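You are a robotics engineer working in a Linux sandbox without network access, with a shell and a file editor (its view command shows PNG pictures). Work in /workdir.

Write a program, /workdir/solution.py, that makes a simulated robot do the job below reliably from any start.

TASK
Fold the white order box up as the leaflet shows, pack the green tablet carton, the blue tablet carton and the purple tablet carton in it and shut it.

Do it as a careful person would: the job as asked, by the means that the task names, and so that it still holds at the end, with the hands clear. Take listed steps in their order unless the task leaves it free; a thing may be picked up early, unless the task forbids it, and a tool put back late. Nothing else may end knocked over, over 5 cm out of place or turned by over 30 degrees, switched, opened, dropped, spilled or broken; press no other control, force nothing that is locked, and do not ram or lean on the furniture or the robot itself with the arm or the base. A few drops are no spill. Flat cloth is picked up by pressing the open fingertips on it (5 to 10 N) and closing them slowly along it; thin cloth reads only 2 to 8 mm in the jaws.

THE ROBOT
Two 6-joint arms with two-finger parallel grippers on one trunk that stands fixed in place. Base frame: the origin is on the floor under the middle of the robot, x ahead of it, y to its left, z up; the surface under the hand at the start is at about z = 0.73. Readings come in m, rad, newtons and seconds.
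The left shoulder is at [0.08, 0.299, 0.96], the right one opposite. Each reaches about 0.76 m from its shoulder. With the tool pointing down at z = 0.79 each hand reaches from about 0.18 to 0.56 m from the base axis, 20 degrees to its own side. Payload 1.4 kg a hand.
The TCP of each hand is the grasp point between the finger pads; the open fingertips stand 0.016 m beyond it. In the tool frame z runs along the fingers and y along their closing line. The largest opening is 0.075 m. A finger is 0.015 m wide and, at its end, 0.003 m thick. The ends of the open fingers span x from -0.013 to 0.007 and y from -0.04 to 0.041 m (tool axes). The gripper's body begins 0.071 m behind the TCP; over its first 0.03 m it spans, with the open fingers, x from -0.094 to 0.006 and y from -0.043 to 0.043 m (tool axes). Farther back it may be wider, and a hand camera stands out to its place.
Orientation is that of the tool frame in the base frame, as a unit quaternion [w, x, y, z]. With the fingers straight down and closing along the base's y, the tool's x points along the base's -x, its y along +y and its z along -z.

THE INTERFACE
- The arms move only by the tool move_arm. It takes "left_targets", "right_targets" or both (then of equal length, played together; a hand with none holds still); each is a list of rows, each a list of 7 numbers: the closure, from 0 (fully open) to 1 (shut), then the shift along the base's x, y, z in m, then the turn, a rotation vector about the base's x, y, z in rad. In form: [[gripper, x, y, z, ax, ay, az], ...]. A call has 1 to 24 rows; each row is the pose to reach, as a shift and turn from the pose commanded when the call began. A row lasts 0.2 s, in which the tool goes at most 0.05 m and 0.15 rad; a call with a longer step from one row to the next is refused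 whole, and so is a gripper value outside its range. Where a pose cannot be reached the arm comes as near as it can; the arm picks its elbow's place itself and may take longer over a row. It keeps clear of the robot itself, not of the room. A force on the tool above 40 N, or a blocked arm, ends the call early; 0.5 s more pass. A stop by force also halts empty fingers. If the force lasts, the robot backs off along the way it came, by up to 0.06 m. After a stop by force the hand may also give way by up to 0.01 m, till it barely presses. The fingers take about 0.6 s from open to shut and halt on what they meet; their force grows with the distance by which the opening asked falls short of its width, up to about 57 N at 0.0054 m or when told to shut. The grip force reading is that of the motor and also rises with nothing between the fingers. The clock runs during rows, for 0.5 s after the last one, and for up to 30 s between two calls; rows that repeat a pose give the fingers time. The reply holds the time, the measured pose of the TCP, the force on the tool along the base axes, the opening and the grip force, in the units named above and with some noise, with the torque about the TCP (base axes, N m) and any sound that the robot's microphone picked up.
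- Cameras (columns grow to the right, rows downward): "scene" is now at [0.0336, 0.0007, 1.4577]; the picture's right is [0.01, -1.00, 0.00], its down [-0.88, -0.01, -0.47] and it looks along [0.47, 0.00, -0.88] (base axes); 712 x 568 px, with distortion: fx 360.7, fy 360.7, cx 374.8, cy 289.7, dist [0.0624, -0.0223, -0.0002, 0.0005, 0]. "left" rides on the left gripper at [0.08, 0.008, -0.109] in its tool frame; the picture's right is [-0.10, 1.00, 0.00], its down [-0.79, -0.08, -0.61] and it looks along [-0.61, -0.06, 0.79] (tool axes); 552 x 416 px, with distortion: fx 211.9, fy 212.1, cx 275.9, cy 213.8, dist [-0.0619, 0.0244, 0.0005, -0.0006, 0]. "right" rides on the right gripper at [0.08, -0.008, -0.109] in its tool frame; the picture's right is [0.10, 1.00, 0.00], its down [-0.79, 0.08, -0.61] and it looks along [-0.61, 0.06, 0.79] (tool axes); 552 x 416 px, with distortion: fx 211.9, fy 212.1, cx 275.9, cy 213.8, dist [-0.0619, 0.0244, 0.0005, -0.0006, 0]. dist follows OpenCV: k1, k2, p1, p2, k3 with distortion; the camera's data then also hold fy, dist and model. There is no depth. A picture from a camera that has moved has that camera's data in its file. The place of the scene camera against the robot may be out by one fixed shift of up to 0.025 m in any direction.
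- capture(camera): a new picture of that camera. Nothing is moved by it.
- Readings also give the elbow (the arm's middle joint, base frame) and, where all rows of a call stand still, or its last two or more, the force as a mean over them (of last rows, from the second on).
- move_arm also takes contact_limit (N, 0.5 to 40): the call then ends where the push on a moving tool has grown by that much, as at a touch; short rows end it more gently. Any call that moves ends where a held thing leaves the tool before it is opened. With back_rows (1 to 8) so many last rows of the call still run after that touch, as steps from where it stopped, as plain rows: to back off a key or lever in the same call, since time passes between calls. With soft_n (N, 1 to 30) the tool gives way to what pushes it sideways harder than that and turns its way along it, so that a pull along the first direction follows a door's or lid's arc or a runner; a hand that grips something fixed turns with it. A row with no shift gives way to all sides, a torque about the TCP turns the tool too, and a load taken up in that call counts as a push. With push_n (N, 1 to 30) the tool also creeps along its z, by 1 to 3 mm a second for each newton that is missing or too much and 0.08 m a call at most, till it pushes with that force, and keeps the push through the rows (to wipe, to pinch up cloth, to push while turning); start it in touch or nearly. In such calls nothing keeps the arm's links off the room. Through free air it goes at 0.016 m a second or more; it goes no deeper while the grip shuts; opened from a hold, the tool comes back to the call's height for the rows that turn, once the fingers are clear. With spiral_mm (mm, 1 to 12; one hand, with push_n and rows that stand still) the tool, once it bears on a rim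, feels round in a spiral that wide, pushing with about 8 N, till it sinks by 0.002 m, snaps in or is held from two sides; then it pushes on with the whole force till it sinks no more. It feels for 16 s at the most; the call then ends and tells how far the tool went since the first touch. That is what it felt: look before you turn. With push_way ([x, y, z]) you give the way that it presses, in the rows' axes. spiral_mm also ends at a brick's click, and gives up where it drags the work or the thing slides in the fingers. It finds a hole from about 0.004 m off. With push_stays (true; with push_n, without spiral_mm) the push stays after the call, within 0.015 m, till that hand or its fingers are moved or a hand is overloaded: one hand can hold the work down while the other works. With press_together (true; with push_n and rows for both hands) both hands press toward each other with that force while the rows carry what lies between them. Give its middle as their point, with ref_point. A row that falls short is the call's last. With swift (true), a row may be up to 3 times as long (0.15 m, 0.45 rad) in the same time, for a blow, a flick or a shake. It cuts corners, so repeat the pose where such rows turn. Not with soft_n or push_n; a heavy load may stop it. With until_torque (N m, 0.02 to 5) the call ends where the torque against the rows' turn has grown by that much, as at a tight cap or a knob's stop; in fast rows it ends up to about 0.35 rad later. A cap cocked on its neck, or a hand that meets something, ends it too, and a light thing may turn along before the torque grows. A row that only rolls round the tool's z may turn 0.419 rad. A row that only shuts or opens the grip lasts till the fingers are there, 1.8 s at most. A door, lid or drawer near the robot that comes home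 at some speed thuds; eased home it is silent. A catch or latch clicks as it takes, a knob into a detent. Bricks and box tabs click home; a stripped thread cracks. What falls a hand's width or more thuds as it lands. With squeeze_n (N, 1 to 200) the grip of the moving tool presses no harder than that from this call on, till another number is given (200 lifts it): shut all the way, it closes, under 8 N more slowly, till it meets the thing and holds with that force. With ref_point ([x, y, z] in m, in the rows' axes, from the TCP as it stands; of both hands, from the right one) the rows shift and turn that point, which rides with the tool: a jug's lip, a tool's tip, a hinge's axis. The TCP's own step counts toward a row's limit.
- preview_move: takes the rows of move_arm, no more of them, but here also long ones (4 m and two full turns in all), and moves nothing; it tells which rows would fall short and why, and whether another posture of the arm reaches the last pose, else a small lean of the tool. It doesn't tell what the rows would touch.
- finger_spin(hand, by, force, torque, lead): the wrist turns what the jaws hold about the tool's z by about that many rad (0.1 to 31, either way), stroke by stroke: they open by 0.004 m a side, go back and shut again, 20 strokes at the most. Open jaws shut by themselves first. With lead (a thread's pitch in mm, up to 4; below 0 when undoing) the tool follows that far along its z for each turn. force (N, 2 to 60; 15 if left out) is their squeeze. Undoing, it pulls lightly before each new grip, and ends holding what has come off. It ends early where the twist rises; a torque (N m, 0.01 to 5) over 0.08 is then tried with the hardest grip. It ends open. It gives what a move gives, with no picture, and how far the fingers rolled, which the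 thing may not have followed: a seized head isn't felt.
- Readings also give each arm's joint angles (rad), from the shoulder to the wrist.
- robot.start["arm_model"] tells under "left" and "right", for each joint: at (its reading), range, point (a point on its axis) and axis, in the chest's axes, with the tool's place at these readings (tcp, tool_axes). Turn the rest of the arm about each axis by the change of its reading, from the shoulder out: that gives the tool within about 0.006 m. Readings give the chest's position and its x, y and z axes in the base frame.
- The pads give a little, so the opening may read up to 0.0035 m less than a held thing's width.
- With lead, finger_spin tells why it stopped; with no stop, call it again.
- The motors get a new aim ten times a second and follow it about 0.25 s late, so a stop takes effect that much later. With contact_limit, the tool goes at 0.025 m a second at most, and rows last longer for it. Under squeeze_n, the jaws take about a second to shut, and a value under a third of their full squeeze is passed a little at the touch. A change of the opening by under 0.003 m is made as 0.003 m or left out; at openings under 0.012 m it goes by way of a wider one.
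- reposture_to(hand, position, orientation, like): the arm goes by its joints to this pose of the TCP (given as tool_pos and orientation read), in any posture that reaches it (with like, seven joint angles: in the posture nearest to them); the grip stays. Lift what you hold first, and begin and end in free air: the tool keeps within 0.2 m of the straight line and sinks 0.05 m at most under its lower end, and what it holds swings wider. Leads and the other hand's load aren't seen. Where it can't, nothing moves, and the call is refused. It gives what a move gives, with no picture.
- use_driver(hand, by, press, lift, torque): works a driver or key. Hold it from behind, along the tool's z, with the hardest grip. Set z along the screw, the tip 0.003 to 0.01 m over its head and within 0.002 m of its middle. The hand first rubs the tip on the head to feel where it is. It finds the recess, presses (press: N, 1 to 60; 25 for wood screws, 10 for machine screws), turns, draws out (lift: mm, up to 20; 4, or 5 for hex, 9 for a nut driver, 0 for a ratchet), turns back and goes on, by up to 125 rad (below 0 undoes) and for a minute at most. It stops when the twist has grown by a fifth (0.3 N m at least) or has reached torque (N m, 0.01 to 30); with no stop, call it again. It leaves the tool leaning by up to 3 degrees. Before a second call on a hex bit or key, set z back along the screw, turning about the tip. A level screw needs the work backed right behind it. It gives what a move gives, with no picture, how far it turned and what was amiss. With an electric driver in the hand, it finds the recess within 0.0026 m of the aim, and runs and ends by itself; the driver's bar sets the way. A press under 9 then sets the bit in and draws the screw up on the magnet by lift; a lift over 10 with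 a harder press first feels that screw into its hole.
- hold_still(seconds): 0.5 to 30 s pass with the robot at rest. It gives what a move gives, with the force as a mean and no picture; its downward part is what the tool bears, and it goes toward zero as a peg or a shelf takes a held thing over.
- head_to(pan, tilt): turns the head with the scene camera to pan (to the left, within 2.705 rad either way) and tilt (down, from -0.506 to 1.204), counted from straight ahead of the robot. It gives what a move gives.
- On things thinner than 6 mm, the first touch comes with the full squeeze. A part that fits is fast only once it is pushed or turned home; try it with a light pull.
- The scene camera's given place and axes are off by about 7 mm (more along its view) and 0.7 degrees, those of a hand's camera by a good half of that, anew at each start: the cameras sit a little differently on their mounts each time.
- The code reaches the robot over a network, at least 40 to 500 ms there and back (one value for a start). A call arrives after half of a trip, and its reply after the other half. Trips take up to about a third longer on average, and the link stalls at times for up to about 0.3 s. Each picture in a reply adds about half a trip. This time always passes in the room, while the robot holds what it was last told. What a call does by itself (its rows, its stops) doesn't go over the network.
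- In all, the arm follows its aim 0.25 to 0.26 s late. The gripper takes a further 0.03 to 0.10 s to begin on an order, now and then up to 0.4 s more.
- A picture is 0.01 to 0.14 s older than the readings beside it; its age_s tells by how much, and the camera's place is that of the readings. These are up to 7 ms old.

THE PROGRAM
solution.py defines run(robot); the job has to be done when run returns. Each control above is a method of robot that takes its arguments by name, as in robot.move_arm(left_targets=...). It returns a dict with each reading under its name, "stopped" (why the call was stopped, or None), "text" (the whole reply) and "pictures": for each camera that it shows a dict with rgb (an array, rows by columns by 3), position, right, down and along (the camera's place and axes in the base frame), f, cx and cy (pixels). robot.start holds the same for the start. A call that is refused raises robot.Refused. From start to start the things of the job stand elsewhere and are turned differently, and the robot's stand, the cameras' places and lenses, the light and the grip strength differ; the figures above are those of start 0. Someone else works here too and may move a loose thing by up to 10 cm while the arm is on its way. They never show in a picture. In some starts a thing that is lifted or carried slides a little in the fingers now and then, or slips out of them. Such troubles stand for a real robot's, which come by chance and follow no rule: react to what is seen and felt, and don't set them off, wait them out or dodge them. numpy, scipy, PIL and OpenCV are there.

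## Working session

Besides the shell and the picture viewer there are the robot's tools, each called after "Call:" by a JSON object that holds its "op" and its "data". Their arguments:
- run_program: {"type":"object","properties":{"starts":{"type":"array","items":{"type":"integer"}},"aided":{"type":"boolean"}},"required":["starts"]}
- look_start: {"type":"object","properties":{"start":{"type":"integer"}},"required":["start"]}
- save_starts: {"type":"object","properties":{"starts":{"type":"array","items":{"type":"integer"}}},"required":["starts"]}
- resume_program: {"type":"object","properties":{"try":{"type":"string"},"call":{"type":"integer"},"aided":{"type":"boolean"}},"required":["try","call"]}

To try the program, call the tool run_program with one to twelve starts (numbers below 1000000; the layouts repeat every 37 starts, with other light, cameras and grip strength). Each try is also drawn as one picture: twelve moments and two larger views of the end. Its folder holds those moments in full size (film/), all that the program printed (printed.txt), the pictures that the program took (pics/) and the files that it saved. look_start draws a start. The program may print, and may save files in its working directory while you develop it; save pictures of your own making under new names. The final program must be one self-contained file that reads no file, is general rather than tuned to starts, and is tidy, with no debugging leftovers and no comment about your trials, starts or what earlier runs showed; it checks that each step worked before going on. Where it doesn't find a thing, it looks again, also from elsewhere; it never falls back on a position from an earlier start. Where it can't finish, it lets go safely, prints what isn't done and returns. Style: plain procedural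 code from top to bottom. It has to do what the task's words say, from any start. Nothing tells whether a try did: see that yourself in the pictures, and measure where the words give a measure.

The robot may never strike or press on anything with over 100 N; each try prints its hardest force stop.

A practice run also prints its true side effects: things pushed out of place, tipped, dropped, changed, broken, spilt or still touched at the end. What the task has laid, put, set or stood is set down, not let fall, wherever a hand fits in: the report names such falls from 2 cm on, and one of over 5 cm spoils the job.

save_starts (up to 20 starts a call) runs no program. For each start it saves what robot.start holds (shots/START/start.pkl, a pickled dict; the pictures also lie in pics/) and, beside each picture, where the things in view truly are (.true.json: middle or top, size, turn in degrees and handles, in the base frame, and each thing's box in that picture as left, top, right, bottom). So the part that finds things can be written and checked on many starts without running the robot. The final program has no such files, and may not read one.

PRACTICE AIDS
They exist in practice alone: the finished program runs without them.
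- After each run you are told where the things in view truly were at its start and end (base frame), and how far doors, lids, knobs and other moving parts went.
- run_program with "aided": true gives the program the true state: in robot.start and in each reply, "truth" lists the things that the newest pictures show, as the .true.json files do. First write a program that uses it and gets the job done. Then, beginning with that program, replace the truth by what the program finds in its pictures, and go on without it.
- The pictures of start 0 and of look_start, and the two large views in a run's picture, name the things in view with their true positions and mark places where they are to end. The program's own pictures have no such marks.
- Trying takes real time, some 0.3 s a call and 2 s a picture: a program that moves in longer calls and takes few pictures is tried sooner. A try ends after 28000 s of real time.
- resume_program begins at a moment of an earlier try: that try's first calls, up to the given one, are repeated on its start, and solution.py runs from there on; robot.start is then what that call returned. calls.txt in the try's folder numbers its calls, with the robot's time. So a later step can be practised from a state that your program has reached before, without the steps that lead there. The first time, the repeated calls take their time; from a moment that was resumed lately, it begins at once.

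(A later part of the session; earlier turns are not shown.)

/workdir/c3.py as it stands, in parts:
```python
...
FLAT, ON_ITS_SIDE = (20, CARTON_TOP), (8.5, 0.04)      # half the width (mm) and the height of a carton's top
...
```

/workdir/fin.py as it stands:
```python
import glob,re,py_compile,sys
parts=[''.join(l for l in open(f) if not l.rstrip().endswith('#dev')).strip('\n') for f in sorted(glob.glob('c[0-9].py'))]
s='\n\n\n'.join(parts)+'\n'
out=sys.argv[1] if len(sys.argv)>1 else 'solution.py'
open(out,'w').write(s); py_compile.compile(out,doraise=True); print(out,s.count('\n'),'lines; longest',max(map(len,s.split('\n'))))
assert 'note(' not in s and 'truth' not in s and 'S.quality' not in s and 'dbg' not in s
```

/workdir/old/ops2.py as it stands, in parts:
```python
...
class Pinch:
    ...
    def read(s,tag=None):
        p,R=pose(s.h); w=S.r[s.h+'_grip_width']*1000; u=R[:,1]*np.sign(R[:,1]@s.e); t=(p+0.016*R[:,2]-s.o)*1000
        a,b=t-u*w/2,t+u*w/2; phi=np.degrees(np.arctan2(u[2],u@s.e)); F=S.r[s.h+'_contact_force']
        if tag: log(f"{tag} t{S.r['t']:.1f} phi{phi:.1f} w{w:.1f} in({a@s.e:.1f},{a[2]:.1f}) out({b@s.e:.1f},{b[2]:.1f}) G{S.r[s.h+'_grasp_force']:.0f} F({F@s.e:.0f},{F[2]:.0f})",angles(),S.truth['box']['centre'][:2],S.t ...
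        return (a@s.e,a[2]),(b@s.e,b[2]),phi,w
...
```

```bash
cd /workdir && cat c5.py
```

```text
# ---------------------------------------------------------------- folding a flap with one hand

# Card springs back, so each fold is taken further than it is to stay, and some are held there.
# crease, way outward, width (mm), the angle to fold it to, seconds to hold it, the least angle that it has to keep
FLAPS = {
    'right side': ((86.5, 0), (1, 0), 40.7, 150, 8, 72),
    'left side': ((-86.5, 0), (-1, 0), 40.7, 150, 8, 72),
    'wall top': ((0, -101), (0, -1), 41.2, 105, 0, 42),
    'right lid wing': ((82, 159), (1, 0), 33, 180, 0, 89),
    'left lid wing': ((-82, 159), (-1, 0), 33, 180, 0, 89),
    'lid flap': ((0, 200.6), (0, 1), 32.7, 111, 0, 54),
}
PRESS = 17.0


def flap_frame(box, name, facing):
    (x, y), way = FLAPS[name][:2]
    return crease_frame(box, (x + 18 * facing * (name == 'wall top'), y), way, facing)


def over_flap(box, name, facing):
    return straddle(flap_frame(box, name, facing), 10, 62, 0, OPEN)


def flap_outline(hand, name, facing):
    frame = flap_frame(ORIGIN, name, facing)
    return {hand: [over_flap(ORIGIN, name, facing)] + [straddle(frame, -33, 3, tilt, jaws, -1, (-4, -PRESS))
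                                                       for tilt, jaws in ((0, OPEN), (40, 55), (40, 20))]}


def flap_ways(*names):
    return [way(name, fold_flap, (hand, name, facing), flap_outline(hand, name, facing))
            for name in names for hand in HANDS for facing in (1, -1)]


def pinch_flap(hand, name, facing):
    """One stroke: the inner finger holds the card down while the outer one takes the flap's edge up.

    Tells whether the flap came high enough to be folded right over.
    """
    width, final, seconds = FLAPS[name][2:5]
    frame = flap_frame(S.mean[BOX], name, facing)
    start = max(angle(name), 0)
    flat, hold = width * sind(start) < 8, seconds and start > 48
    inner = -min(69 - width * cosd(start), width + 9, 36 if name == 'wall top' else 99)
    level = -2.5 if flat else 0
    come_down(hand, straddle(frame, inner, 11, level, OPEN, -1))
    settle(hand)
    go(hand, straddle(frame, inner, 3, level, OPEN, -1),
       straddle(frame, inner, 3, level, OPEN, -1, (0, -PRESS), 0.1 if flat else -1), step=0.005)
    inner, height = fingertip(hand, frame, -1)
    level = np.degrees(np.arcsin(pose(hand)[1][:, 2] @ frame.out)) - 0.3
    depth, force, path = max(width * sind(start) - 3, 1), (-4.5, -PRESS), []
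    top = np.clip(np.degrees(np.arcsin(np.clip((width * sind(55) - depth) / -inner, 0, 1))), 40 if hold else 28, 40)
    for share in np.clip(np.arange(-2, 14) / 10, 0, 1):
        tilt, reach = level + share * (top - level), -inner - 4 * share * flat
        lead = np.degrees(np.arcsin(min(1, (depth + reach * sind(tilt)) / width)))
        flush = reach * cosd(tilt) + 1.5
        span = flush + width * cosd(lead)
        path.append(straddle(frame, -reach, height, tilt, span, -1, force, -0.5 if flat and not share else -1, min(16, span - flush)))
    go(hand, *path, swing=0.14, squeeze_n=16)
    note('stroke', round(start), round(inner), round(height), name, 'lead', round(lead), round(opening(hand) - span))  #dev
    ready = lead > 50 and not flat
    if ready:
        over = min(final, 158)
        last = (1.5 + 1.5 * cosd(over) - inner * sind(over)) / sind(over - top)
        for jaws, squeeze in ((max(flush, last), 16), (last, 28)):
            go(hand, *[straddle(frame, inner, height, top, w, -1, force)
                       for w in np.linspace(opening(hand), jaws, 2 + int(abs(opening(hand) - jaws) / 4))[1:]], squeeze_n=squeeze)
        note('closed', name, round(opening(hand)), round(jaws))  #dev
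        if final > over:
            last = max(last, 18)
            go(hand, *[straddle(frame, inner, height, np.degrees(np.arcsin(3 / last)), last, -1, (0, -PRESS), 0.2)] * 2)
            wait(2)
            note('flattened', name)  #dev
            go(hand, straddle(frame, inner, height, top, last, -1, (0, -PRESS)))
        if hold:
            wait(seconds)
            note('held', name, round(opening(hand)), round(S.reply[hand + '_grasp_force']))  #dev
    inner = fingertip(hand, frame, -1)[0]
    go(hand, *[straddle(frame, inner, height, top, w, -1, (0, -PRESS)) for w in np.linspace(opening(hand), OPEN, 5)[1:]],
       straddle(frame, inner, height, 10, OPEN, -1, (0, -PRESS)), squeeze_n=200)
    inner = fingertip(hand, frame, -1)[0]
    go(hand, straddle(frame, inner, height, 10, OPEN, -1), straddle(frame, inner, 25, 10, OPEN, -1))
    return ready and (hold or not seconds)


def fold_flap(hand, name, facing):
    approach(hand, over_flap(S.mean[BOX], name, facing), {name: (0, 105)} if name in S.tried else None)
    S.tried.add(name)
    for stroke in range(6):
        try:
            over = pinch_flap(hand, name, facing)
        except Halted:
            over = False
            let_go(hand)
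            loosen(0.012, 5)
        loosen(0.006, 2)
        go(hand, over_flap(S.mean[BOX], name, facing), free=True)
        see_box(hand, {name: (0, 105 if over else min(angle(name) + 75, 105))})
        if over and angle(name) > FLAPS[name][5]:
            return True
        place = S.mean[None, :3]
        if stroke and angle(name) < 8 or ease(flap_outline(hand, name, facing), place) < ENOUGH or from_edge(place) < -0.005:
            break
    return False


# ---------------------------------------------------------------- the ears

def ear_name(end, which):
    return ('right ' if which > 0 else 'left ') + ('back' if end > 0 else 'front') + ' ear'


def ear_pose(box, end, which, fold, z=3, press=0, wide=0, shift=0):
    """One fingertip is the pivot on the flat card while the other is behind the ear (end: 1 back, which: 1 right)."""
    pivot = np.array([which * 30, end * 86])
    behind = 1.5 + 4 * (fold > 60) + wide
    push = np.array([which * (86.5 - 34 * sind(fold) + behind * cosd(fold)), end * (53.3 + 34 * cosd(fold) + behind * sind(fold))])
    span = np.linalg.norm(push - pivot)
    way = about(UP, which * end * np.degrees(np.arcsin(6 / span)))[:2, :2] @ (push - pivot) / span
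    frame = crease_frame(box, pivot, way, -which * end)
    return straddle(frame, shift, z, 5 if fold < 20 else 3, min(np.sqrt(span ** 2 - 36), OPEN), -1, (0, -press))


def ear_ways():
    return [way(ear_name(end, which), fold_ear, (hand, end, which),
                {hand: [ear_pose(ORIGIN, end, which, 0, 55, wide=25)] + [ear_pose(ORIGIN, end, which, fold, 3, 14) for fold in (0, 90, 160)]})
            for end in (1, -1) for which in (1, -1) for hand in HANDS]


def fold_ear(hand, end, which):
    name = ear_name(end, which)
    side = PANELS[name][0]
    approach(hand, ear_pose(S.mean[BOX], end, which, 0, 55, wide=25), {name: (0, 105)} if name in S.tried else None)
    S.tried.add(name)
    S.done.discard('upright ' + side)
    box = S.mean[:3].copy()
    shift = np.clip(38 * cosd(angle(side)) - 34 * sind(angle(name) - 10) - 3, 0, 25)
    come_down(hand, ear_pose(box, end, which, 0, 55, wide=25), *[ear_pose(box, end, which, 0, z, wide=25, shift=shift) for z in (55, 14)])
    go(hand, ear_pose(box, end, which, 0, 11, wide=25), step=0.007, free=True)
    settle(hand, 0.003)
    go(hand, ear_pose(box, end, which, 0, wide=25), ear_pose(box, end, which, 0, 3, 14, wide=25), step=0.005)
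    for fold in (0, 30, 60, 90, 120, 140, 160):
        go(hand, ear_pose(box, end, which, fold - 15, 3, 14), ear_pose(box, end, which, fold, 3, 14), step=0.005, swing=0.06)
    note('swept', name, side)  #dev
    go(hand, *[ear_pose(box, end, which, fold, 3, 14) for fold in (140, 120, 100, 80)], ear_pose(box, end, which, 70),
       ear_pose(box, end, which, 70, 55), ear_pose(box, end, which, 0, 55, wide=25))
    loosen(0.003, 1.5)
    expect(FOLD[side], 68, 6)
    see_box(hand, {name: (0, 105)})
    return angle(name) > 68


def upright_ways():
    """Sweeping the ears leaves the sides leaning outward; a grip on each sets it upright again."""
    return [way('upright ' + name, slide_box, (hand, name, facing), grip_outline(hand, name, facing))
            for name in ('right side', 'left side') for hand in HANDS for facing in (1, -1)]


# ---------------------------------------------------------------- the front, with one hand holding the floor down

FRONT = [FOLD['front wall'], FOLD['wall top'], FOLD['inner wall']]


def hold_path(box, side):
    """The way of the holding hand from the back onto the floor; its camera is at that side (1 right)."""
    frame = crease_frame(box, (15 * side, 0), (0, 1), -side)
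    return [straddle(frame, r, z, -35, 0, force=(0, -push)) for r, z, push in ((45, 60, 0), (27, 14, 0), (25, 4, 0), (25, 4, PRESS))]


def hold_down(hand, path_at):
    """Set the shut fingers down along the path that path_at gives for the box, and leave them pressing."""
    rest(other(hand))
    approach(hand, changed(path_at(S.mean[BOX])[0], jaws=OPEN))
    path = path_at(S.mean[BOX])
    go(hand, path[0], path[0], path[1], free=True)
    go(hand, *path[2:], step=0.005)
    loosen(0.002, 0.7)
    return path


def front_frame(box, side):
    return crease_frame(box, (12 * side, -56.5), (0, -1), side)


def raise_pose(box, side, fold, jaws, back=20, pull=0):
    """The jaws round the standing hem, `back` mm from its foot, with the front wall folded by so much."""
    tilt = -20 + 0.55 * fold
    return straddle(front_frame(box, side), 41 * cosd(fold) - back * sind(tilt), 1.5 + 41 * sind(fold) + back * cosd(tilt),
                    tilt, jaws, force=(-pull * sind(fold), pull * cosd(fold)))


# The outer fingertip pushes the front wall nearly upright (further, and it would push the ears in). The inner
# one then rolls the hem (wall top and inner wall) over the ears, and the jaws pinch it down.
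# outer fingertip (r, z), tilt, jaws, where the force bears, the force (outward, up)
RISE = ((82, 50, -60, OPEN, 0, 0, 0), (80, 17, -60, 50, 0, 0, 0), (45, 16, -60, 50, -1, -2, 0), (26, 17, -60, 50, 0, -3, 0),
        (14, 20, -60, 50, 1, -4, 1), (8, 22, -60, 50, 1, -5, 0), (3.5, 22, -60, 50, 1, -5.5, 0))
ROLL = ((3.5, 22, -49, 46, 0, -4, -2), (3.5, 22, -37, 43, -1, -2.5, -5), (3.5, 18, -33, 40, -1, -2, -9), (3.5, 12, -32, 37, -1, -2, -13))
PINCH = ((3, 13, -32, 30, -1, -2, -12), (3, 14, -30, 23, -1, -2, -7), (3, 17, -20, 17, -1, -2, -3))
LOWER = ((3, 18, 0, 22, 0, -1, -2), (3, 13, 0, 25, 0, -1, -4))
SHUT = ((3, 13, 0, 10, 0, -1, -2), (3, 4, 0, 10, 0, -1, -14))


def tuck_path(box, side, steps, squeeze=0):
    return [straddle(front_frame(box, side), r, z, tilt, jaws, 1, force, bears, squeeze) for r, z, tilt, jaws, bears, *force in steps]


def follow(hand, path, tries=1):
    """Go through the waypoints one by one, each time adding what the soft arm lacked before.

    Each is gone to up to `tries` times while the hand is off it. Gives how far off the last one it stays.
    """
    offset = np.zeros(3)
    for w in path:
        for _ in range(tries):
            go(hand, changed(w, p=w.p + offset), step=0.012)
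            short = w.p - pose(hand)[0]
            offset = np.clip(offset + 0.45 * short, -0.012, 0.012)
            if np.linalg.norm(short) < 0.0025:
                break
            S.last_q[hand] = read_joints(hand)
        i = [w is x for x in path].index(True); note(i, (short @ about(UP, S.mean[2]) * 1000).round()[1:], (lid_truth() if i in (0, 4) else '') if S.packed else front_truth())  #dev
    return np.linalg.norm(short)


def raise_front(hand, side):
    """Crease the front wall by lifting it by its hem."""
    approach(hand, raise_pose(S.mean[BOX], side, 0, OPEN, 70))
    box = S.mean[:3].copy()
    go(hand, raise_pose(box, side, 0, 45, 70), raise_pose(box, side, 0, 45), free=True)
    fold = 30 * (1 < grip(hand, raise_pose(box, side, 0, 0), 40) < 8)
    if fold:
        follow(hand, [raise_pose(box, side, up, 0, pull=4.5) for up in (20, 45, 65)])
    go(hand, raise_pose(box, side, fold, 0), *[raise_pose(box, side, fold, 45)] * 3, raise_pose(box, side, fold, OPEN, 70), squeeze_n=200)
    expect(FOLD['front wall'], fold, 5)
    loosen(0.002, 0.5)


def seat_tabs(hand, box, side):
    """Squeeze the double wall shut, then ease the grip while pushing down, so that the pads drag the tabs home."""
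    shut, push = tuck_path(box, side, SHUT, 10)
    go(hand, *tuck_path(box, side, LOWER), step=0.005, squeeze_n=200)
    go(hand, *[shut] * 3)
    wait(1)
    thickness = opening(hand)
    note('squeezed', round(thickness, 1), round(fingertip(hand, front_frame(box, side), 1)[1]), front_truth())  #dev
    if 6 < thickness < 11:
        for force in (30, 22, 16, 12, 8):
            if S.clicks < 2:
                go(hand, *[push] * 4, squeeze_n=force)
        note('eased', S.clicks, front_truth())  #dev
        go(hand, changed(raised(push, 0), p=pose(hand)[0]))
    return 6 < thickness < 21


def tuck_front(hand, side):
    """Roll the hem over the ears and work the double wall until its two tabs click into their slots."""
    approach(hand, tuck_path(S.mean[BOX], side, RISE)[0], {'front wall': (0, 90)})
    # A hem that has been bent out of shape slips off the inner fingertip, so further tries go further in.
    box = np.r_[on_box(S.mean, 0, (0, 1, 3.5, 6)[S.tucks % 4], 0)[:2], S.mean[2]]
    S.tucks += 1
    rise, roll = tuck_path(box, side, RISE), tuck_path(box, side, ROLL)
    expect(FRONT, (52, 56, 35), (5, 5, 20))
    go(hand, rise[0], changed(rise[0], jaws=50), rise[1], free=True)
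    if follow(hand, rise[1:] + roll, 3) < 0.012:
        go(hand, *tuck_path(box, side, PINCH, 8), step=0.005, squeeze_n=35)
        note('pinched', round(opening(hand)), front_truth())  #dev
        rolled_in = opening(hand) < 34.5           # else the jaws hold the inner wall edge to edge
        for _ in range(4 * rolled_in):
            if not seat_tabs(hand, box, side) or S.clicks > 1:
                break
    last = raised(S.aim[hand], 0, jaws=max(S.aim[hand].jaws, 40))
    go(hand, last, last, raised(last, 0.05), raised(last, 0.05, jaws=OPEN), squeeze_n=200)
    loosen(0.006, 1.5)


def front_ways():
    return [way('front', fold_front, (holder, side),
                {holder: hold_path(ORIGIN, side)[::3],
                 other(holder): [raise_pose(ORIGIN, side, fold, 45, 70) for fold in (0, 65)] + tuck_path(ORIGIN, side, (RISE + ROLL + LOWER + SHUT)[::2])}, 90 + 90 * side)
            for holder, side in (('right', 1), ('left', -1))]


def fold_front(holder, side):
    worker = other(holder)
    path = hold_down(holder, lambda box: hold_path(box, side))
    try:
        for _ in range(4):
            if S.clicks < 2:
                (raise_front if angle('front wall') < 20 else tuck_front)(worker, side)
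    finally:
        if S.clicks > 1:
            S.done.add('front')
            expect(FRONT, (89, 81, 98), 2)
            expect([FOLD[name] for name in ('right side', 'left side', 'right front ear', 'left front ear')], 89, 1)
    go(holder, *path[2::-1], raised(path[0], 0.04))
    loosen(0.003, 1)
    see_box(worker)


# ---------------------------------------------------------------- the lid, with one hand holding the box down

LID = [FOLD['back wall'], FOLD['lid']]
# The lid's fold and the flap's bend, the push and the pinch, and where the two fingertips are on lid and flap:
# bending the flap in while its edge is high over the front wall, the same with its edge on that wall, and going in.
BEND_HIGH = ((146, 60, 2, 0.5, 55, 24), (147, 75, 2, 2, 55, 25), (148, 88, 2, 3, 55, 25), (150, 99, 2.5, 3.5, 55, 24), (153, 108, 3, 4, 56, 23))
BEND_LOW = ((156, 50, 1, 0, 58, 22), (157, 66, 1, 1, 58, 27), (157, 82, 1, 3, 58, 27), (157, 98, 1.5, 4, 58, 26), (157, 112, 2, 5, 56, 24))
ENTER = ((158, 110, 4, 4.5, 56, 22), (163, 110, 5, 4.5, 56, 19), (168, 106, 6, 4, 56, 16))


def lid_fold():
    return S.mean[LID].sum()


def weigh_path(box, side):
    """The way of the holding hand over the front wall onto the middle carton."""
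    frame = crease_frame(box, (10 * side, -10), (0, -1), side)
    return [straddle(frame, back * sind(40), 20 + back * cosd(40) + up, -40, 0, force=(0, -push))
            for back, up, push in ((70, 12, 0), (2, 8, 0), (0, 0, 0), (0, 0, 13))]


def stop_path(box, side, further=0):
    """The way of the holding hand onto the top of the front wall."""
    frame = crease_frame(box, (22 * side, further - 52), (0, -1), side)
    return [straddle(frame, r, z, -55, 0, force=(0, -push)) for r, z, push in ((30, 75, 0), (1, 60, 0), (0, 46, 0), (0, 46, 16))]


def wing_pose(box, side, fold, jaws, above=0, pull=0):
    """The jaws round a standing wing (1 right), with the back wall folded by so much."""
    frame = crease_frame(box, (side * 81, 56.5 + 104 * cosd(fold) - 21 * sind(fold)), (side, 0), side)
    w = straddle(frame, 0, 104 * sind(fold) + 21 * cosd(fold) - 10 + above, 0, jaws)
    return waypoint(w.p, w.R, jaws, pull * (cosd(fold) * UP - sind(fold) * frame.along), ORIGIN)


def on_lid(fold, far, off=0):
    """The point `far` mm along the lid's outside and `off` mm from it, in the plane across the back wall's foot.

    `fold` is the angle of lid and back wall together; the wall goes first.
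    """
    wall, off = min(fold - np.clip(angle('lid'), 0, 56), 90), off + 1.5
    return np.array([41 * cosd(wall) + far * cosd(fold) + off * sind(fold), 1.5 + 41 * sind(wall) + far * sind(fold) - off * cosd(fold)])


def on_flap(fold, bend, far):
    return on_lid(fold, 103, -1.5) + [far * cosd(fold + bend) + 1.5 * sind(fold + bend), far * sind(fold + bend) - 1.5 * cosd(fold + bend)]


def lid_frame(box, side):
    return crease_frame(box, (0, 56.5), (0, 1), -side)


def against(fold, push):
    return -push * sind(fold), push * cosd(fold)


def scoop_pose(box, side, fold, push=0, off=0, far=72):
    """The open jaws round the lid's ridge, the outer fingertip behind the lid."""
    return straddle(lid_frame(box, side), *on_lid(fold, far, off), np.interp(fold, (45, 90, 120), (-58, -45, -42)), 70, 1,
                    against(fold + np.interp(fold, (60, 100), (0, 25)), push))


def ridge_pose(box, side, fold, bend, push, pinch, far, deep, slack=0):
    """One fingertip pushes behind the lid's ridge, `far` mm along it, and the other `deep` mm down the flap."""
    rear = on_lid(fold, far, slack)
    line = rear - on_flap(fold, bend, deep)
    rear[0] += np.interp(bend + fold, (210, 235), (0, 3.6))       # the back wall gives way a little
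    return straddle(lid_frame(box, side), *rear, np.degrees(np.arctan2(line[1], line[0])), np.linalg.norm(line), 1,
                    np.add(against(fold, push), against(fold + bend, pinch)), 0)


def press_pose(box, side, fold, push, off=0, far=50, tilt=-18, jaws=OPEN):
    return straddle(lid_frame(box, side), *on_lid(fold, far, off), tilt, jaws, 1, against(fold, push))


def has_sprung():
    return S.sprung[1] > 20


def lid_outline(holder, side):
    holding, working = stop_path(ORIGIN, side)[::3], [ridge_pose(ORIGIN, side, *step) for step in BEND_HIGH[::3] + ENTER[1:]]
    if has_sprung():
        working += [press_pose(ORIGIN, side, lid_fold(), 4, 10, 10, -45, 0)]
    else:
        holding += weigh_path(ORIGIN, side)[::3]
        working += [wing_pose(ORIGIN, side, fold, 30, 30) for fold in (0, 40, 72)]
        working += [scoop_pose(ORIGIN, side, *step) for step in ((33, 0, 12, 130), (33,), (100, 3))]
    return {holder: holding, other(holder): working + [press_pose(ORIGIN, side, 180, 14)]}


def lid_ways():
    return [way('lid', None, (holder, side), lid_outline(holder, side), 90 + 90 * side) for holder, side in (('left', 1), ('right', -1))]


def lift_lid(hand, side):
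    """Crease the back wall by lifting the lid by one wing, so that a finger fits under it."""
    approach(hand, wing_pose(S.mean[BOX], side, 0, OPEN, 50))
    box = S.mean[:3].copy()
    go(hand, wing_pose(box, side, 0, 30, 50), wing_pose(box, side, 0, 30), free=True)
    fold = 40 * (1 < grip(hand, wing_pose(box, side, 0, 0), 20) < 8)
    if fold:
        go(hand, *[wing_pose(box, side, up, 0, pull=2.5) for up in range(12, 73, 12)])
        wait(6)
        go(hand, wing_pose(box, side, 55, 0), wing_pose(box, side, fold, 0))
    go(hand, *[wing_pose(box, side, fold, 30)] * 3, wing_pose(box, side, fold, 30, 50), wing_pose(box, side, fold, OPEN, 50), squeeze_n=200)
    see_box(hand, {'back wall': (0, 70)})


def hold_front_wall(hand, box, side):
    """Set the holding fingertips on the front wall; where they slip off it, try a little more to the other side."""
    further = 0
    for _ in range(3):
        path = stop_path(box, side, further)
        go(hand, path[1], free=True)
        settle(hand)
        go(hand, *path[2:], step=0.005)
        outside, height = fingertip(hand, front_frame(box, side), 0) + [4, 0]
        note('stop', round(outside), round(height))  #dev
        if height > 30:
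            return path
        further += 5 * np.sign(outside)
        slipped = changed(path[2], p=pose(hand)[0])
        go(hand, slipped, raised(slipped, 0.065 - height / 1000))
    raise Halted


def swing_lid(holder, side):
    """Swing the lid over from where it lies, and bring the holding hand to the front wall."""
    worker = other(holder)
    weigh = hold_down(holder, lambda box: weigh_path(box, side))
    S.tried.add('lid')
    for _ in range(2):
        if lid_fold() < 22:
            lift_lid(worker, side)
    box, fold = S.mean[:3].copy(), lid_fold()
    if fold < 22:
        raise Halted
    S.sprung = (45, 15)
    travel(worker, scoop_pose(box, side, fold, 0, 12, 130))
    go(worker, scoop_pose(box, side, fold, 0, 10), free=True)
    go(worker, *[scoop_pose(box, side, up, 2) for up in range(50, 101, 10) if up > fold])
    follow(worker, [scoop_pose(box, side, 112, 3), scoop_pose(box, side, 120, 3), ridge_pose(box, side, 124, 60, 1, 2, 70, 14, 4)], 3)
    note('over', lid_truth())  #dev

    # With the lid kept down from above, rather than from behind, the box stays put while the holder moves on.
    go(holder, weigh[2])
    go(holder, raised(weigh[0], -0.007), stop_path(box, side)[0], free=True)
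    stop = hold_front_wall(holder, box, side)
    go(worker, ridge_pose(box, side, 135, 58, 2.5, 0.5, 66, 16))
    return stop


def swing_lid_again(holder, side):
    """A lid that has sprung open folds too soon and sets its wings on the ears, so it is pushed close to its hinge."""
    worker = other(holder)
    rest(worker)
    approach(holder, changed(stop_path(S.mean[BOX], side)[0], jaws=OPEN))
    S.tried.add('lid')
    box, fold = S.mean[:3].copy(), min(lid_fold(), 140)
    go(holder, *[stop_path(box, side)[0]] * 2, free=True)
    stop = hold_front_wall(holder, box, side)
    travel(worker, press_pose(box, side, fold, 0, 45, 60, -45, 0))
    go(worker, press_pose(box, side, fold, 0, 12, 10, -45, 0), free=True)
    go(worker, *[press_pose(box, side, up, 4, 0, 10, -45, 0) for up in np.linspace(fold, 148, 5)], step=0.008)
    note('hinge', lid_truth())  #dev
    go(worker, press_pose(box, side, 148, 3, 0, 20, -42, 70), press_pose(box, side, 148, 2, 0, 55, -35, 70), step=0.008)
    return stop


def steer_flap(hand, box, side):
    """Bend the flap in while the lid comes down; tells whether it went down inside the front wall."""
    for steps in (BEND_HIGH, BEND_LOW, BEND_HIGH):
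        short = follow(hand, [ridge_pose(box, side, *step) for step in steps + ENTER], 3)
        note('steered', round(short * 1000), (fingertip(hand, lid_frame(box, side), -1) + [56.5, 0]).round(), lid_truth())  #dev
        if short < 0.007:
            go(hand, ridge_pose(box, side, 171, 90, 9, 0, 50, 8), press_pose(box, side, 177, 9))
            note('down', round(fingertip(hand, lid_frame(box, side), 1)[1]))  #dev
            if fingertip(hand, lid_frame(box, side), 1)[1] < 47.5:
                return True
    return False


def tuck_lid(holder, side):
    """Swing the lid over, steer its flap into the box and press it home."""
    worker = other(holder)
    stop = (swing_lid_again if has_sprung() else swing_lid)(holder, side)
    box = S.mean[:3].copy()
    S.sprung = np.maximum(S.sprung, (52, 40))
    if steer_flap(worker, box, side):
        S.sprung = (55, 56)
        go(worker, press_pose(box, side, 180, 14))
        go(holder, stop[2], raised(stop[0], -0.02), stop[0])
        wait(8)
        note('pressed', lid_truth())  #dev
        go(worker, press_pose(box, side, 180, 0), press_pose(box, side, 180, 0, 70))
    else:
        expect(LID, S.sprung, 8)
        go(worker, ridge_pose(box, side, 135, 62, 2, 0, 70, 16), scoop_pose(box, side, 115, 2),
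           *[scoop_pose(box, side, lid_fold(), 0, 15, far) for far in (72, 130)])
        go(holder, stop[2], stop[0])


def cartons_show(view):
    """Whether the blue or the purple band shows where the box is."""
    points = ground_grid(S.mean, 0.18, 0.003) + (CARD + CARTON_TOP) * UP
    colour = sample(np.log(view.rgb), project(view, points))
    colour -= colour.mean(-1, keepdims=True)
    colour -= np.median(colour[45:76, 45:76], (0, 1))
    free = visible(view, points) & (look_up(S.room, points) > 0.02) & (look_up(S.footing, points) > 0)
    hues = np.array([BANDS[name] - np.mean(BANDS[name]) for name in ('blue', 'purple')])
    like = np.linalg.norm(colour[..., None, :] - hues, axis=-1) < 0.5 * np.linalg.norm(hues, axis=1)
    S.quality = ndimage.binary_opening(like.any(-1) & free, np.ones((2, 2))).sum()  #dev
    return ndimage.binary_opening(like.any(-1) & free, np.ones((2, 2))).sum() > 20


def shut_box():
    """Tuck the lid in, take the hands off and tell whether it stays shut: if it springs open, the cartons show."""
    if 'lid' not in S.tried:
        tuck_lid(*bring(lid_ways()).arguments)
    expect(LID, S.sprung, 10)
    loosen(0.01, 3)
    rest(*HANDS)
    view = picture('scene')
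    is_open = cartons_show(view)
    note('bands', S.quality)  #dev
    expect(LID + [FOLD['lid flap']], (*S.sprung, 56) if is_open else (87, 95, 83), 10 if is_open else 3)
    view = look(view, {'back wall': (0, 70)} if is_open else None, least=0.62) or find_box()
    if is_open:
        S.tried.discard('lid')
    return not is_open and not cartons_show(view)
```

```bash
cd /workdir
python3 fin.py /tmp/f.py && cat > lint.py <<'E'
import ast,sys,re
s=open(sys.argv[1]).read(); t=ast.parse(s)
loads={n.id for n in ast.walk(t) if isinstance(n,ast.Name) and isinstance(n.ctx,ast.Load)}
for n in t.body:
    names=[n.name] if isinstance(n,(ast.FunctionDef,ast.ClassDef)) else [x.id for g in n.targets for x in ast.walk(g) if isinstance(x,ast.Name)] if isinstance(n,ast.Assign) else [(a.asname or a.name) for a in n.names] if isinstance(n,(ast.Import,ast.ImportFrom)) else []
    for x in names:
        if x not in loads and x!='run': print('unused global',x)
    if isinstance(n,ast.FunctionDef):
        L={x.id for x in ast.walk(n) if isinstance(x,ast.Name) and isinstance(x.ctx,ast.Load)}
        for x in {x.id for x in ast.walk(n) if isinstance(x,ast.Name) and isinstance(x.ctx,ast.Store)}|{a.arg for a in n.args.args}:
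            if x not in L and x!='_': print('unused local',n.name,x)
at=[(x.attr,isinstance(x.ctx,ast.Load)) for x in ast.walk(t) if isinstance(x,ast.Attribute) and isinstance(x.value,ast.Name) and x.value.id=='S']
print('S never read',{a for a,l in at}-{a for a,l in at if l},'never set',{a for a,l in at}-{a for a,l in at if not l})
ls=[len(l) for l in s.split('\n')]; print({k:sum(x>k for x in ls) for k in(100,110,120,125,130,140,150)})
E
python3 lint.py /tmp/f.py; python3 -c "import black" ; python3 -c "import autopep8"; python3 -c "import yapf"; grep -nE '^.{131,}$' c?.py | grep -v '#dev$' | cut -c1-190
```

```text
/tmp/f.py 2122 lines; longest 171
S never read set() never set set()
{100: 243, 110: 141, 120: 70, 125: 43, 130: 28, 140: 5, 150: 1}
c1.py:128:    own = np.array(own + [(-0.044, 0, -0.125, 0.036), (-0.044, 0, -0.166, 0.04), (0.085, 0, -0.118, 0.032), (0.035, 0, -0.115, 0.022)])
c4.py:57:    return np.vstack([c.mean(0) + (np.vstack([c, (c + np.roll(c, 1, 0)) / 2]) - c.mean(0)) * share for c in corners for share in (1, 0.5)])
c4.py:335:    holds = [(hand, name, facing) for hand in HANDS for name in WALLS if angle(name) > 50 and (name in S.done or 'front' in S.done)
c4.py:336:             for facing in (1, -1) if name == 'front wall' or angle('back wall') < 40] + [(hand, None, None) for hand in HANDS if not S.packed]
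c4.py:359:    total = cost[ends] + 40 * lacks.min(0) + 8 * lack(lying[ends]) + np.minimum(40 * lacks, 22).sum(0) - np.minimum(40 * lacks.min(0), 22)
c5.py:60:        path.append(straddle(frame, -reach, height, tilt, span, -1, force, -0.5 if flat and not share else -1, min(16, span - flush)))
c5.py:119:    push = np.array([which * (86.5 - 34 * sind(fold) + behind * cosd(fold)), end * (53.3 + 34 * cosd(fold) + behind * sind(fold))])
c5.py:128:                {hand: [ear_pose(ORIGIN, end, which, 0, 55, wide=25)] + [ear_pose(ORIGIN, end, which, fold, 3, 14) for fold in (0, 90, 160)]})
c5.py:140:    come_down(hand, ear_pose(box, end, which, 0, 55, wide=25), *[ear_pose(box, end, which, 0, z, wide=25, shift=shift) for z in (55, 14)])
c5.py:169:    return [straddle(frame, r, z, -35, 0, force=(0, -push)) for r, z, push in ((45, 60, 0), (27, 14, 0), (25, 4, 0), (25, 4, PRESS))]
c5.py:199:ROLL = ((3.5, 22, -49, 46, 0, -4, -2), (3.5, 22, -37, 43, -1, -2.5, -5), (3.5, 18, -33, 40, -1, -2, -9), (3.5, 12, -32, 37, -1, -2, -13))
c5.py:206:    return [straddle(front_frame(box, side), r, z, tilt, jaws, 1, force, bears, squeeze) for r, z, tilt, jaws, bears, *force in steps]
c5.py:235:    go(hand, raise_pose(box, side, fold, 0), *[raise_pose(box, side, fold, 45)] * 3, raise_pose(box, side, fold, OPEN, 70), squeeze_n=200)
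c5.py:281:                 other(holder): [raise_pose(ORIGIN, side, fold, 45, 70) for fold in (0, 65)] + tuck_path(ORIGIN, side, (RISE + ROLL + LOWER + SHUT)[::2])}, 90 + 90 * side)
c5.py:307:BEND_HIGH = ((146, 60, 2, 0.5, 55, 24), (147, 75, 2, 2, 55, 25), (148, 88, 2, 3, 55, 25), (150, 99, 2.5, 3.5, 55, 24), (153, 108, 3, 4, 56, 23))
c5.py:308:BEND_LOW = ((156, 50, 1, 0, 58, 22), (157, 66, 1, 1, 58, 27), (157, 82, 1, 3, 58, 27), (157, 98, 1.5, 4, 58, 26), (157, 112, 2, 5, 56, 24))
c5.py:342:    return np.array([41 * cosd(wall) + far * cosd(fold) + off * sind(fold), 1.5 + 41 * sind(wall) + far * sind(fold) - off * cosd(fold)])
c5.py:346:    return on_lid(fold, 103, -1.5) + [far * cosd(fold + bend) + 1.5 * sind(fold + bend), far * sind(fold + bend) - 1.5 * cosd(fold + bend)]
c5.py:392:    return [way('lid', None, (holder, side), lid_outline(holder, side), 90 + 90 * side) for holder, side in (('left', 1), ('right', -1))]
c5.py:405:    go(hand, *[wing_pose(box, side, fold, 30)] * 3, wing_pose(box, side, fold, 30, 50), wing_pose(box, side, fold, OPEN, 50), squeeze_n=200)
c5.py:442:    follow(worker, [scoop_pose(box, side, 112, 3), scoop_pose(box, side, 120, 3), ridge_pose(box, side, 124, 60, 1, 2, 70, 14, 4)], 3)
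c6.py:58:    above, *stroke = (waypoint(on_box(place, 0, y * side, z), S.aim[hand].R, 0) for y, z in ((-26, 65), (-26, 30), (22, 30), (22, 65)))
c6.py:104:    cost = np.linalg.norm(goals - place, axis=1) + 20 * np.maximum(-free_table(np.linspace(place, goals, 12)[2:], True), 0).mean(0)
c6.py:154:        clear = [np.minimum((look_up(S.room, centres + height * UP) - radii).min(-1), look_up(S.room, p + height * UP) - 0.03) > 0.012
c6.py:157:        room = min(joint_margin(joints_for(hand, p, R)).min() - 0.05, from_plate(*spheres(hand, p, R, 40)).min(), look_up(S.footing, p).min())
c6.py:171:    go(hand, carton_grip(above, facing, z + 11, 0), carton_grip(place, facing, z + 8, 0), carton_grip(place, facing, z + 4, 0), step=0.008)
c6.py:208:    spot = spots[((worth[hand] if hand == best else np.minimum(*eases.values())) - 0.2 * np.hypot(*(spots - place)[:, :2].T)).argmax()]
c6.py:249:        hand, x, end = bring([way(name + ' carton', None, (hand, x, end), carton_outline(hand, facings[hand], place_inside(ORIGIN, x, end)))Traceback (most recent call last):
  File "<string>", line 1, in <module>
    import black
ModuleNotFoundError: No module named 'black'
Traceback (most recent call last):
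  File "<string>", line 1, in <module>
    import autopep8
ModuleNotFoundError: No module named 'autopep8'
Traceback (most recent call last):
  File "<string>", line 1, in <module>
    import yapf
ModuleNotFoundError: No module named 'yapf'
```

```bash
cd /workdir && mkdir -p old/v092 && cp c?.py dev.py old/v092/ && grep -nE '^.{131,}$' c?.py | grep -v '#dev$'
```

```text
c1.py:128:    own = np.array(own + [(-0.044, 0, -0.125, 0.036), (-0.044, 0, -0.166, 0.04), (0.085, 0, -0.118, 0.032), (0.035, 0, -0.115, 0.022)])
c4.py:57:    return np.vstack([c.mean(0) + (np.vstack([c, (c + np.roll(c, 1, 0)) / 2]) - c.mean(0)) * share for c in corners for share in (1, 0.5)])
c4.py:335:    holds = [(hand, name, facing) for hand in HANDS for name in WALLS if angle(name) > 50 and (name in S.done or 'front' in S.done)
c4.py:336:             for facing in (1, -1) if name == 'front wall' or angle('back wall') < 40] + [(hand, None, None) for hand in HANDS if not S.packed]
c4.py:359:    total = cost[ends] + 40 * lacks.min(0) + 8 * lack(lying[ends]) + np.minimum(40 * lacks, 22).sum(0) - np.minimum(40 * lacks.min(0), 22)
c5.py:60:        path.append(straddle(frame, -reach, height, tilt, span, -1, force, -0.5 if flat and not share else -1, min(16, span - flush)))
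c5.py:119:    push = np.array([which * (86.5 - 34 * sind(fold) + behind * cosd(fold)), end * (53.3 + 34 * cosd(fold) + behind * sind(fold))])
c5.py:128:                {hand: [ear_pose(ORIGIN, end, which, 0, 55, wide=25)] + [ear_pose(ORIGIN, end, which, fold, 3, 14) for fold in (0, 90, 160)]})
c5.py:140:    come_down(hand, ear_pose(box, end, which, 0, 55, wide=25), *[ear_pose(box, end, which, 0, z, wide=25, shift=shift) for z in (55, 14)])
c5.py:169:    return [straddle(frame, r, z, -35, 0, force=(0, -push)) for r, z, push in ((45, 60, 0), (27, 14, 0), (25, 4, 0), (25, 4, PRESS))]
c5.py:199:ROLL = ((3.5, 22, -49, 46, 0, -4, -2), (3.5, 22, -37, 43, -1, -2.5, -5), (3.5, 18, -33, 40, -1, -2, -9), (3.5, 12, -32, 37, -1, -2, -13))
c5.py:206:    return [straddle(front_frame(box, side), r, z, tilt, jaws, 1, force, bears, squeeze) for r, z, tilt, jaws, bears, *force in steps]
c5.py:235:    go(hand, raise_pose(box, side, fold, 0), *[raise_pose(box, side, fold, 45)] * 3, raise_pose(box, side, fold, OPEN, 70), squeeze_n=200)
c5.py:281:                 other(holder): [raise_pose(ORIGIN, side, fold, 45, 70) for fold in (0, 65)] + tuck_path(ORIGIN, side, (RISE + ROLL + LOWER + SHUT)[::2])}, 90 + 90 * side)
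c5.py:307:BEND_HIGH = ((146, 60, 2, 0.5, 55, 24), (147, 75, 2, 2, 55, 25), (148, 88, 2, 3, 55, 25), (150, 99, 2.5, 3.5, 55, 24), (153, 108, 3, 4, 56, 23))
c5.py:308:BEND_LOW = ((156, 50, 1, 0, 58, 22), (157, 66, 1, 1, 58, 27), (157, 82, 1, 3, 58, 27), (157, 98, 1.5, 4, 58, 26), (157, 112, 2, 5, 56, 24))
c5.py:342:    return np.array([41 * cosd(wall) + far * cosd(fold) + off * sind(fold), 1.5 + 41 * sind(wall) + far * sind(fold) - off * cosd(fold)])
c5.py:346:    return on_lid(fold, 103, -1.5) + [far * cosd(fold + bend) + 1.5 * sind(fold + bend), far * sind(fold + bend) - 1.5 * cosd(fold + bend)]
c5.py:392:    return [way('lid', None, (holder, side), lid_outline(holder, side), 90 + 90 * side) for holder, side in (('left', 1), ('right', -1))]
c5.py:405:    go(hand, *[wing_pose(box, side, fold, 30)] * 3, wing_pose(box, side, fold, 30, 50), wing_pose(box, side, fold, OPEN, 50), squeeze_n=200)
c5.py:442:    follow(worker, [scoop_pose(box, side, 112, 3), scoop_pose(box, side, 120, 3), ridge_pose(box, side, 124, 60, 1, 2, 70, 14, 4)], 3)
c6.py:58:    above, *stroke = (waypoint(on_box(place, 0, y * side, z), S.aim[hand].R, 0) for y, z in ((-26, 65), (-26, 30), (22, 30), (22, 65)))
c6.py:104:    cost = np.linalg.norm(goals - place, axis=1) + 20 * np.maximum(-free_table(np.linspace(place, goals, 12)[2:], True), 0).mean(0)
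c6.py:154:        clear = [np.minimum((look_up(S.room, centres + height * UP) - radii).min(-1), look_up(S.room, p + height * UP) - 0.03) > 0.012
c6.py:157:        room = min(joint_margin(joints_for(hand, p, R)).min() - 0.05, from_plate(*spheres(hand, p, R, 40)).min(), look_up(S.footing, p).min())
c6.py:171:    go(hand, carton_grip(above, facing, z + 11, 0), carton_grip(place, facing, z + 8, 0), carton_grip(place, facing, z + 4, 0), step=0.008)
c6.py:208:    spot = spots[((worth[hand] if hand == best else np.minimum(*eases.values())) - 0.2 * np.hypot(*(spots - place)[:, :2].T)).argmax()]
c6.py:249:        hand, x, end = bring([way(name + ' carton', None, (hand, x, end), carton_outline(hand, facings[hand], place_inside(ORIGIN, x, end)))
```

```bash
cd /workdir && cat fin.py && cat lint.py && wc -l c?.py
```

```text
import glob,re,py_compile,sys
parts=[''.join(l for l in open(f) if not l.rstrip().endswith('#dev')).strip('\n') for f in sorted(glob.glob('c[0-9].py'))]
s='\n\n\n'.join(parts)+'\n'
out=sys.argv[1] if len(sys.argv)>1 else 'solution.py'
open(out,'w').write(s); py_compile.compile(out,doraise=True); print(out,s.count('\n'),'lines; longest',max(map(len,s.split('\n'))))
assert 'note(' not in s and 'truth' not in s and 'S.quality' not in s and 'dbg' not in s
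import ast,sys,re
s=open(sys.argv[1]).read(); t=ast.parse(s)
loads={n.id for n in ast.walk(t) if isinstance(n,ast.Name) and isinstance(n.ctx,ast.Load)}
for n in t.body:
    names=[n.name] if isinstance(n,(ast.FunctionDef,ast.ClassDef)) else [x.id for g in n.targets for x in ast.walk(g) if isinstance(x,ast.Name)] if isinstance(n,ast.Assign) else [(a.asname or a.name) for a in n.names] if isinstance(n,(ast.Import,ast.ImportFrom)) else []
    for x in names:
        if x not in loads and x!='run': print('unused global',x)
    if isinstance(n,ast.FunctionDef):
        L={x.id for x in ast.walk(n) if isinstance(x,ast.Name) and isinstance(x.ctx,ast.Load)}
        for x in {x.id for x in ast.walk(n) if isinstance(x,ast.Name) and isinstance(x.ctx,ast.Store)}|{a.arg for a in n.args.args}:
            if x not in L and x!='_': print('unused local',n.name,x)
at=[(x.attr,isinstance(x.ctx,ast.Load)) for x in ast.walk(t) if isinstance(x,ast.Attribute) and isinstance(x.value,ast.Name) and x.value.id=='S']
print('S never read',{a for a,l in at}-{a for a,l in at if l},'never set',{a for a,l in at}-{a for a,l in at if not l})
ls=[len(l) for l in s.split('\n')]; print({k:sum(x>k for x in ls) for k in(100,110,120,125,130,140,150)})
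   315 c1.py
   385 c2.py
   173 c3.py
   421 c4.py
   530 c5.py
   326 c6.py
  2150 total
```

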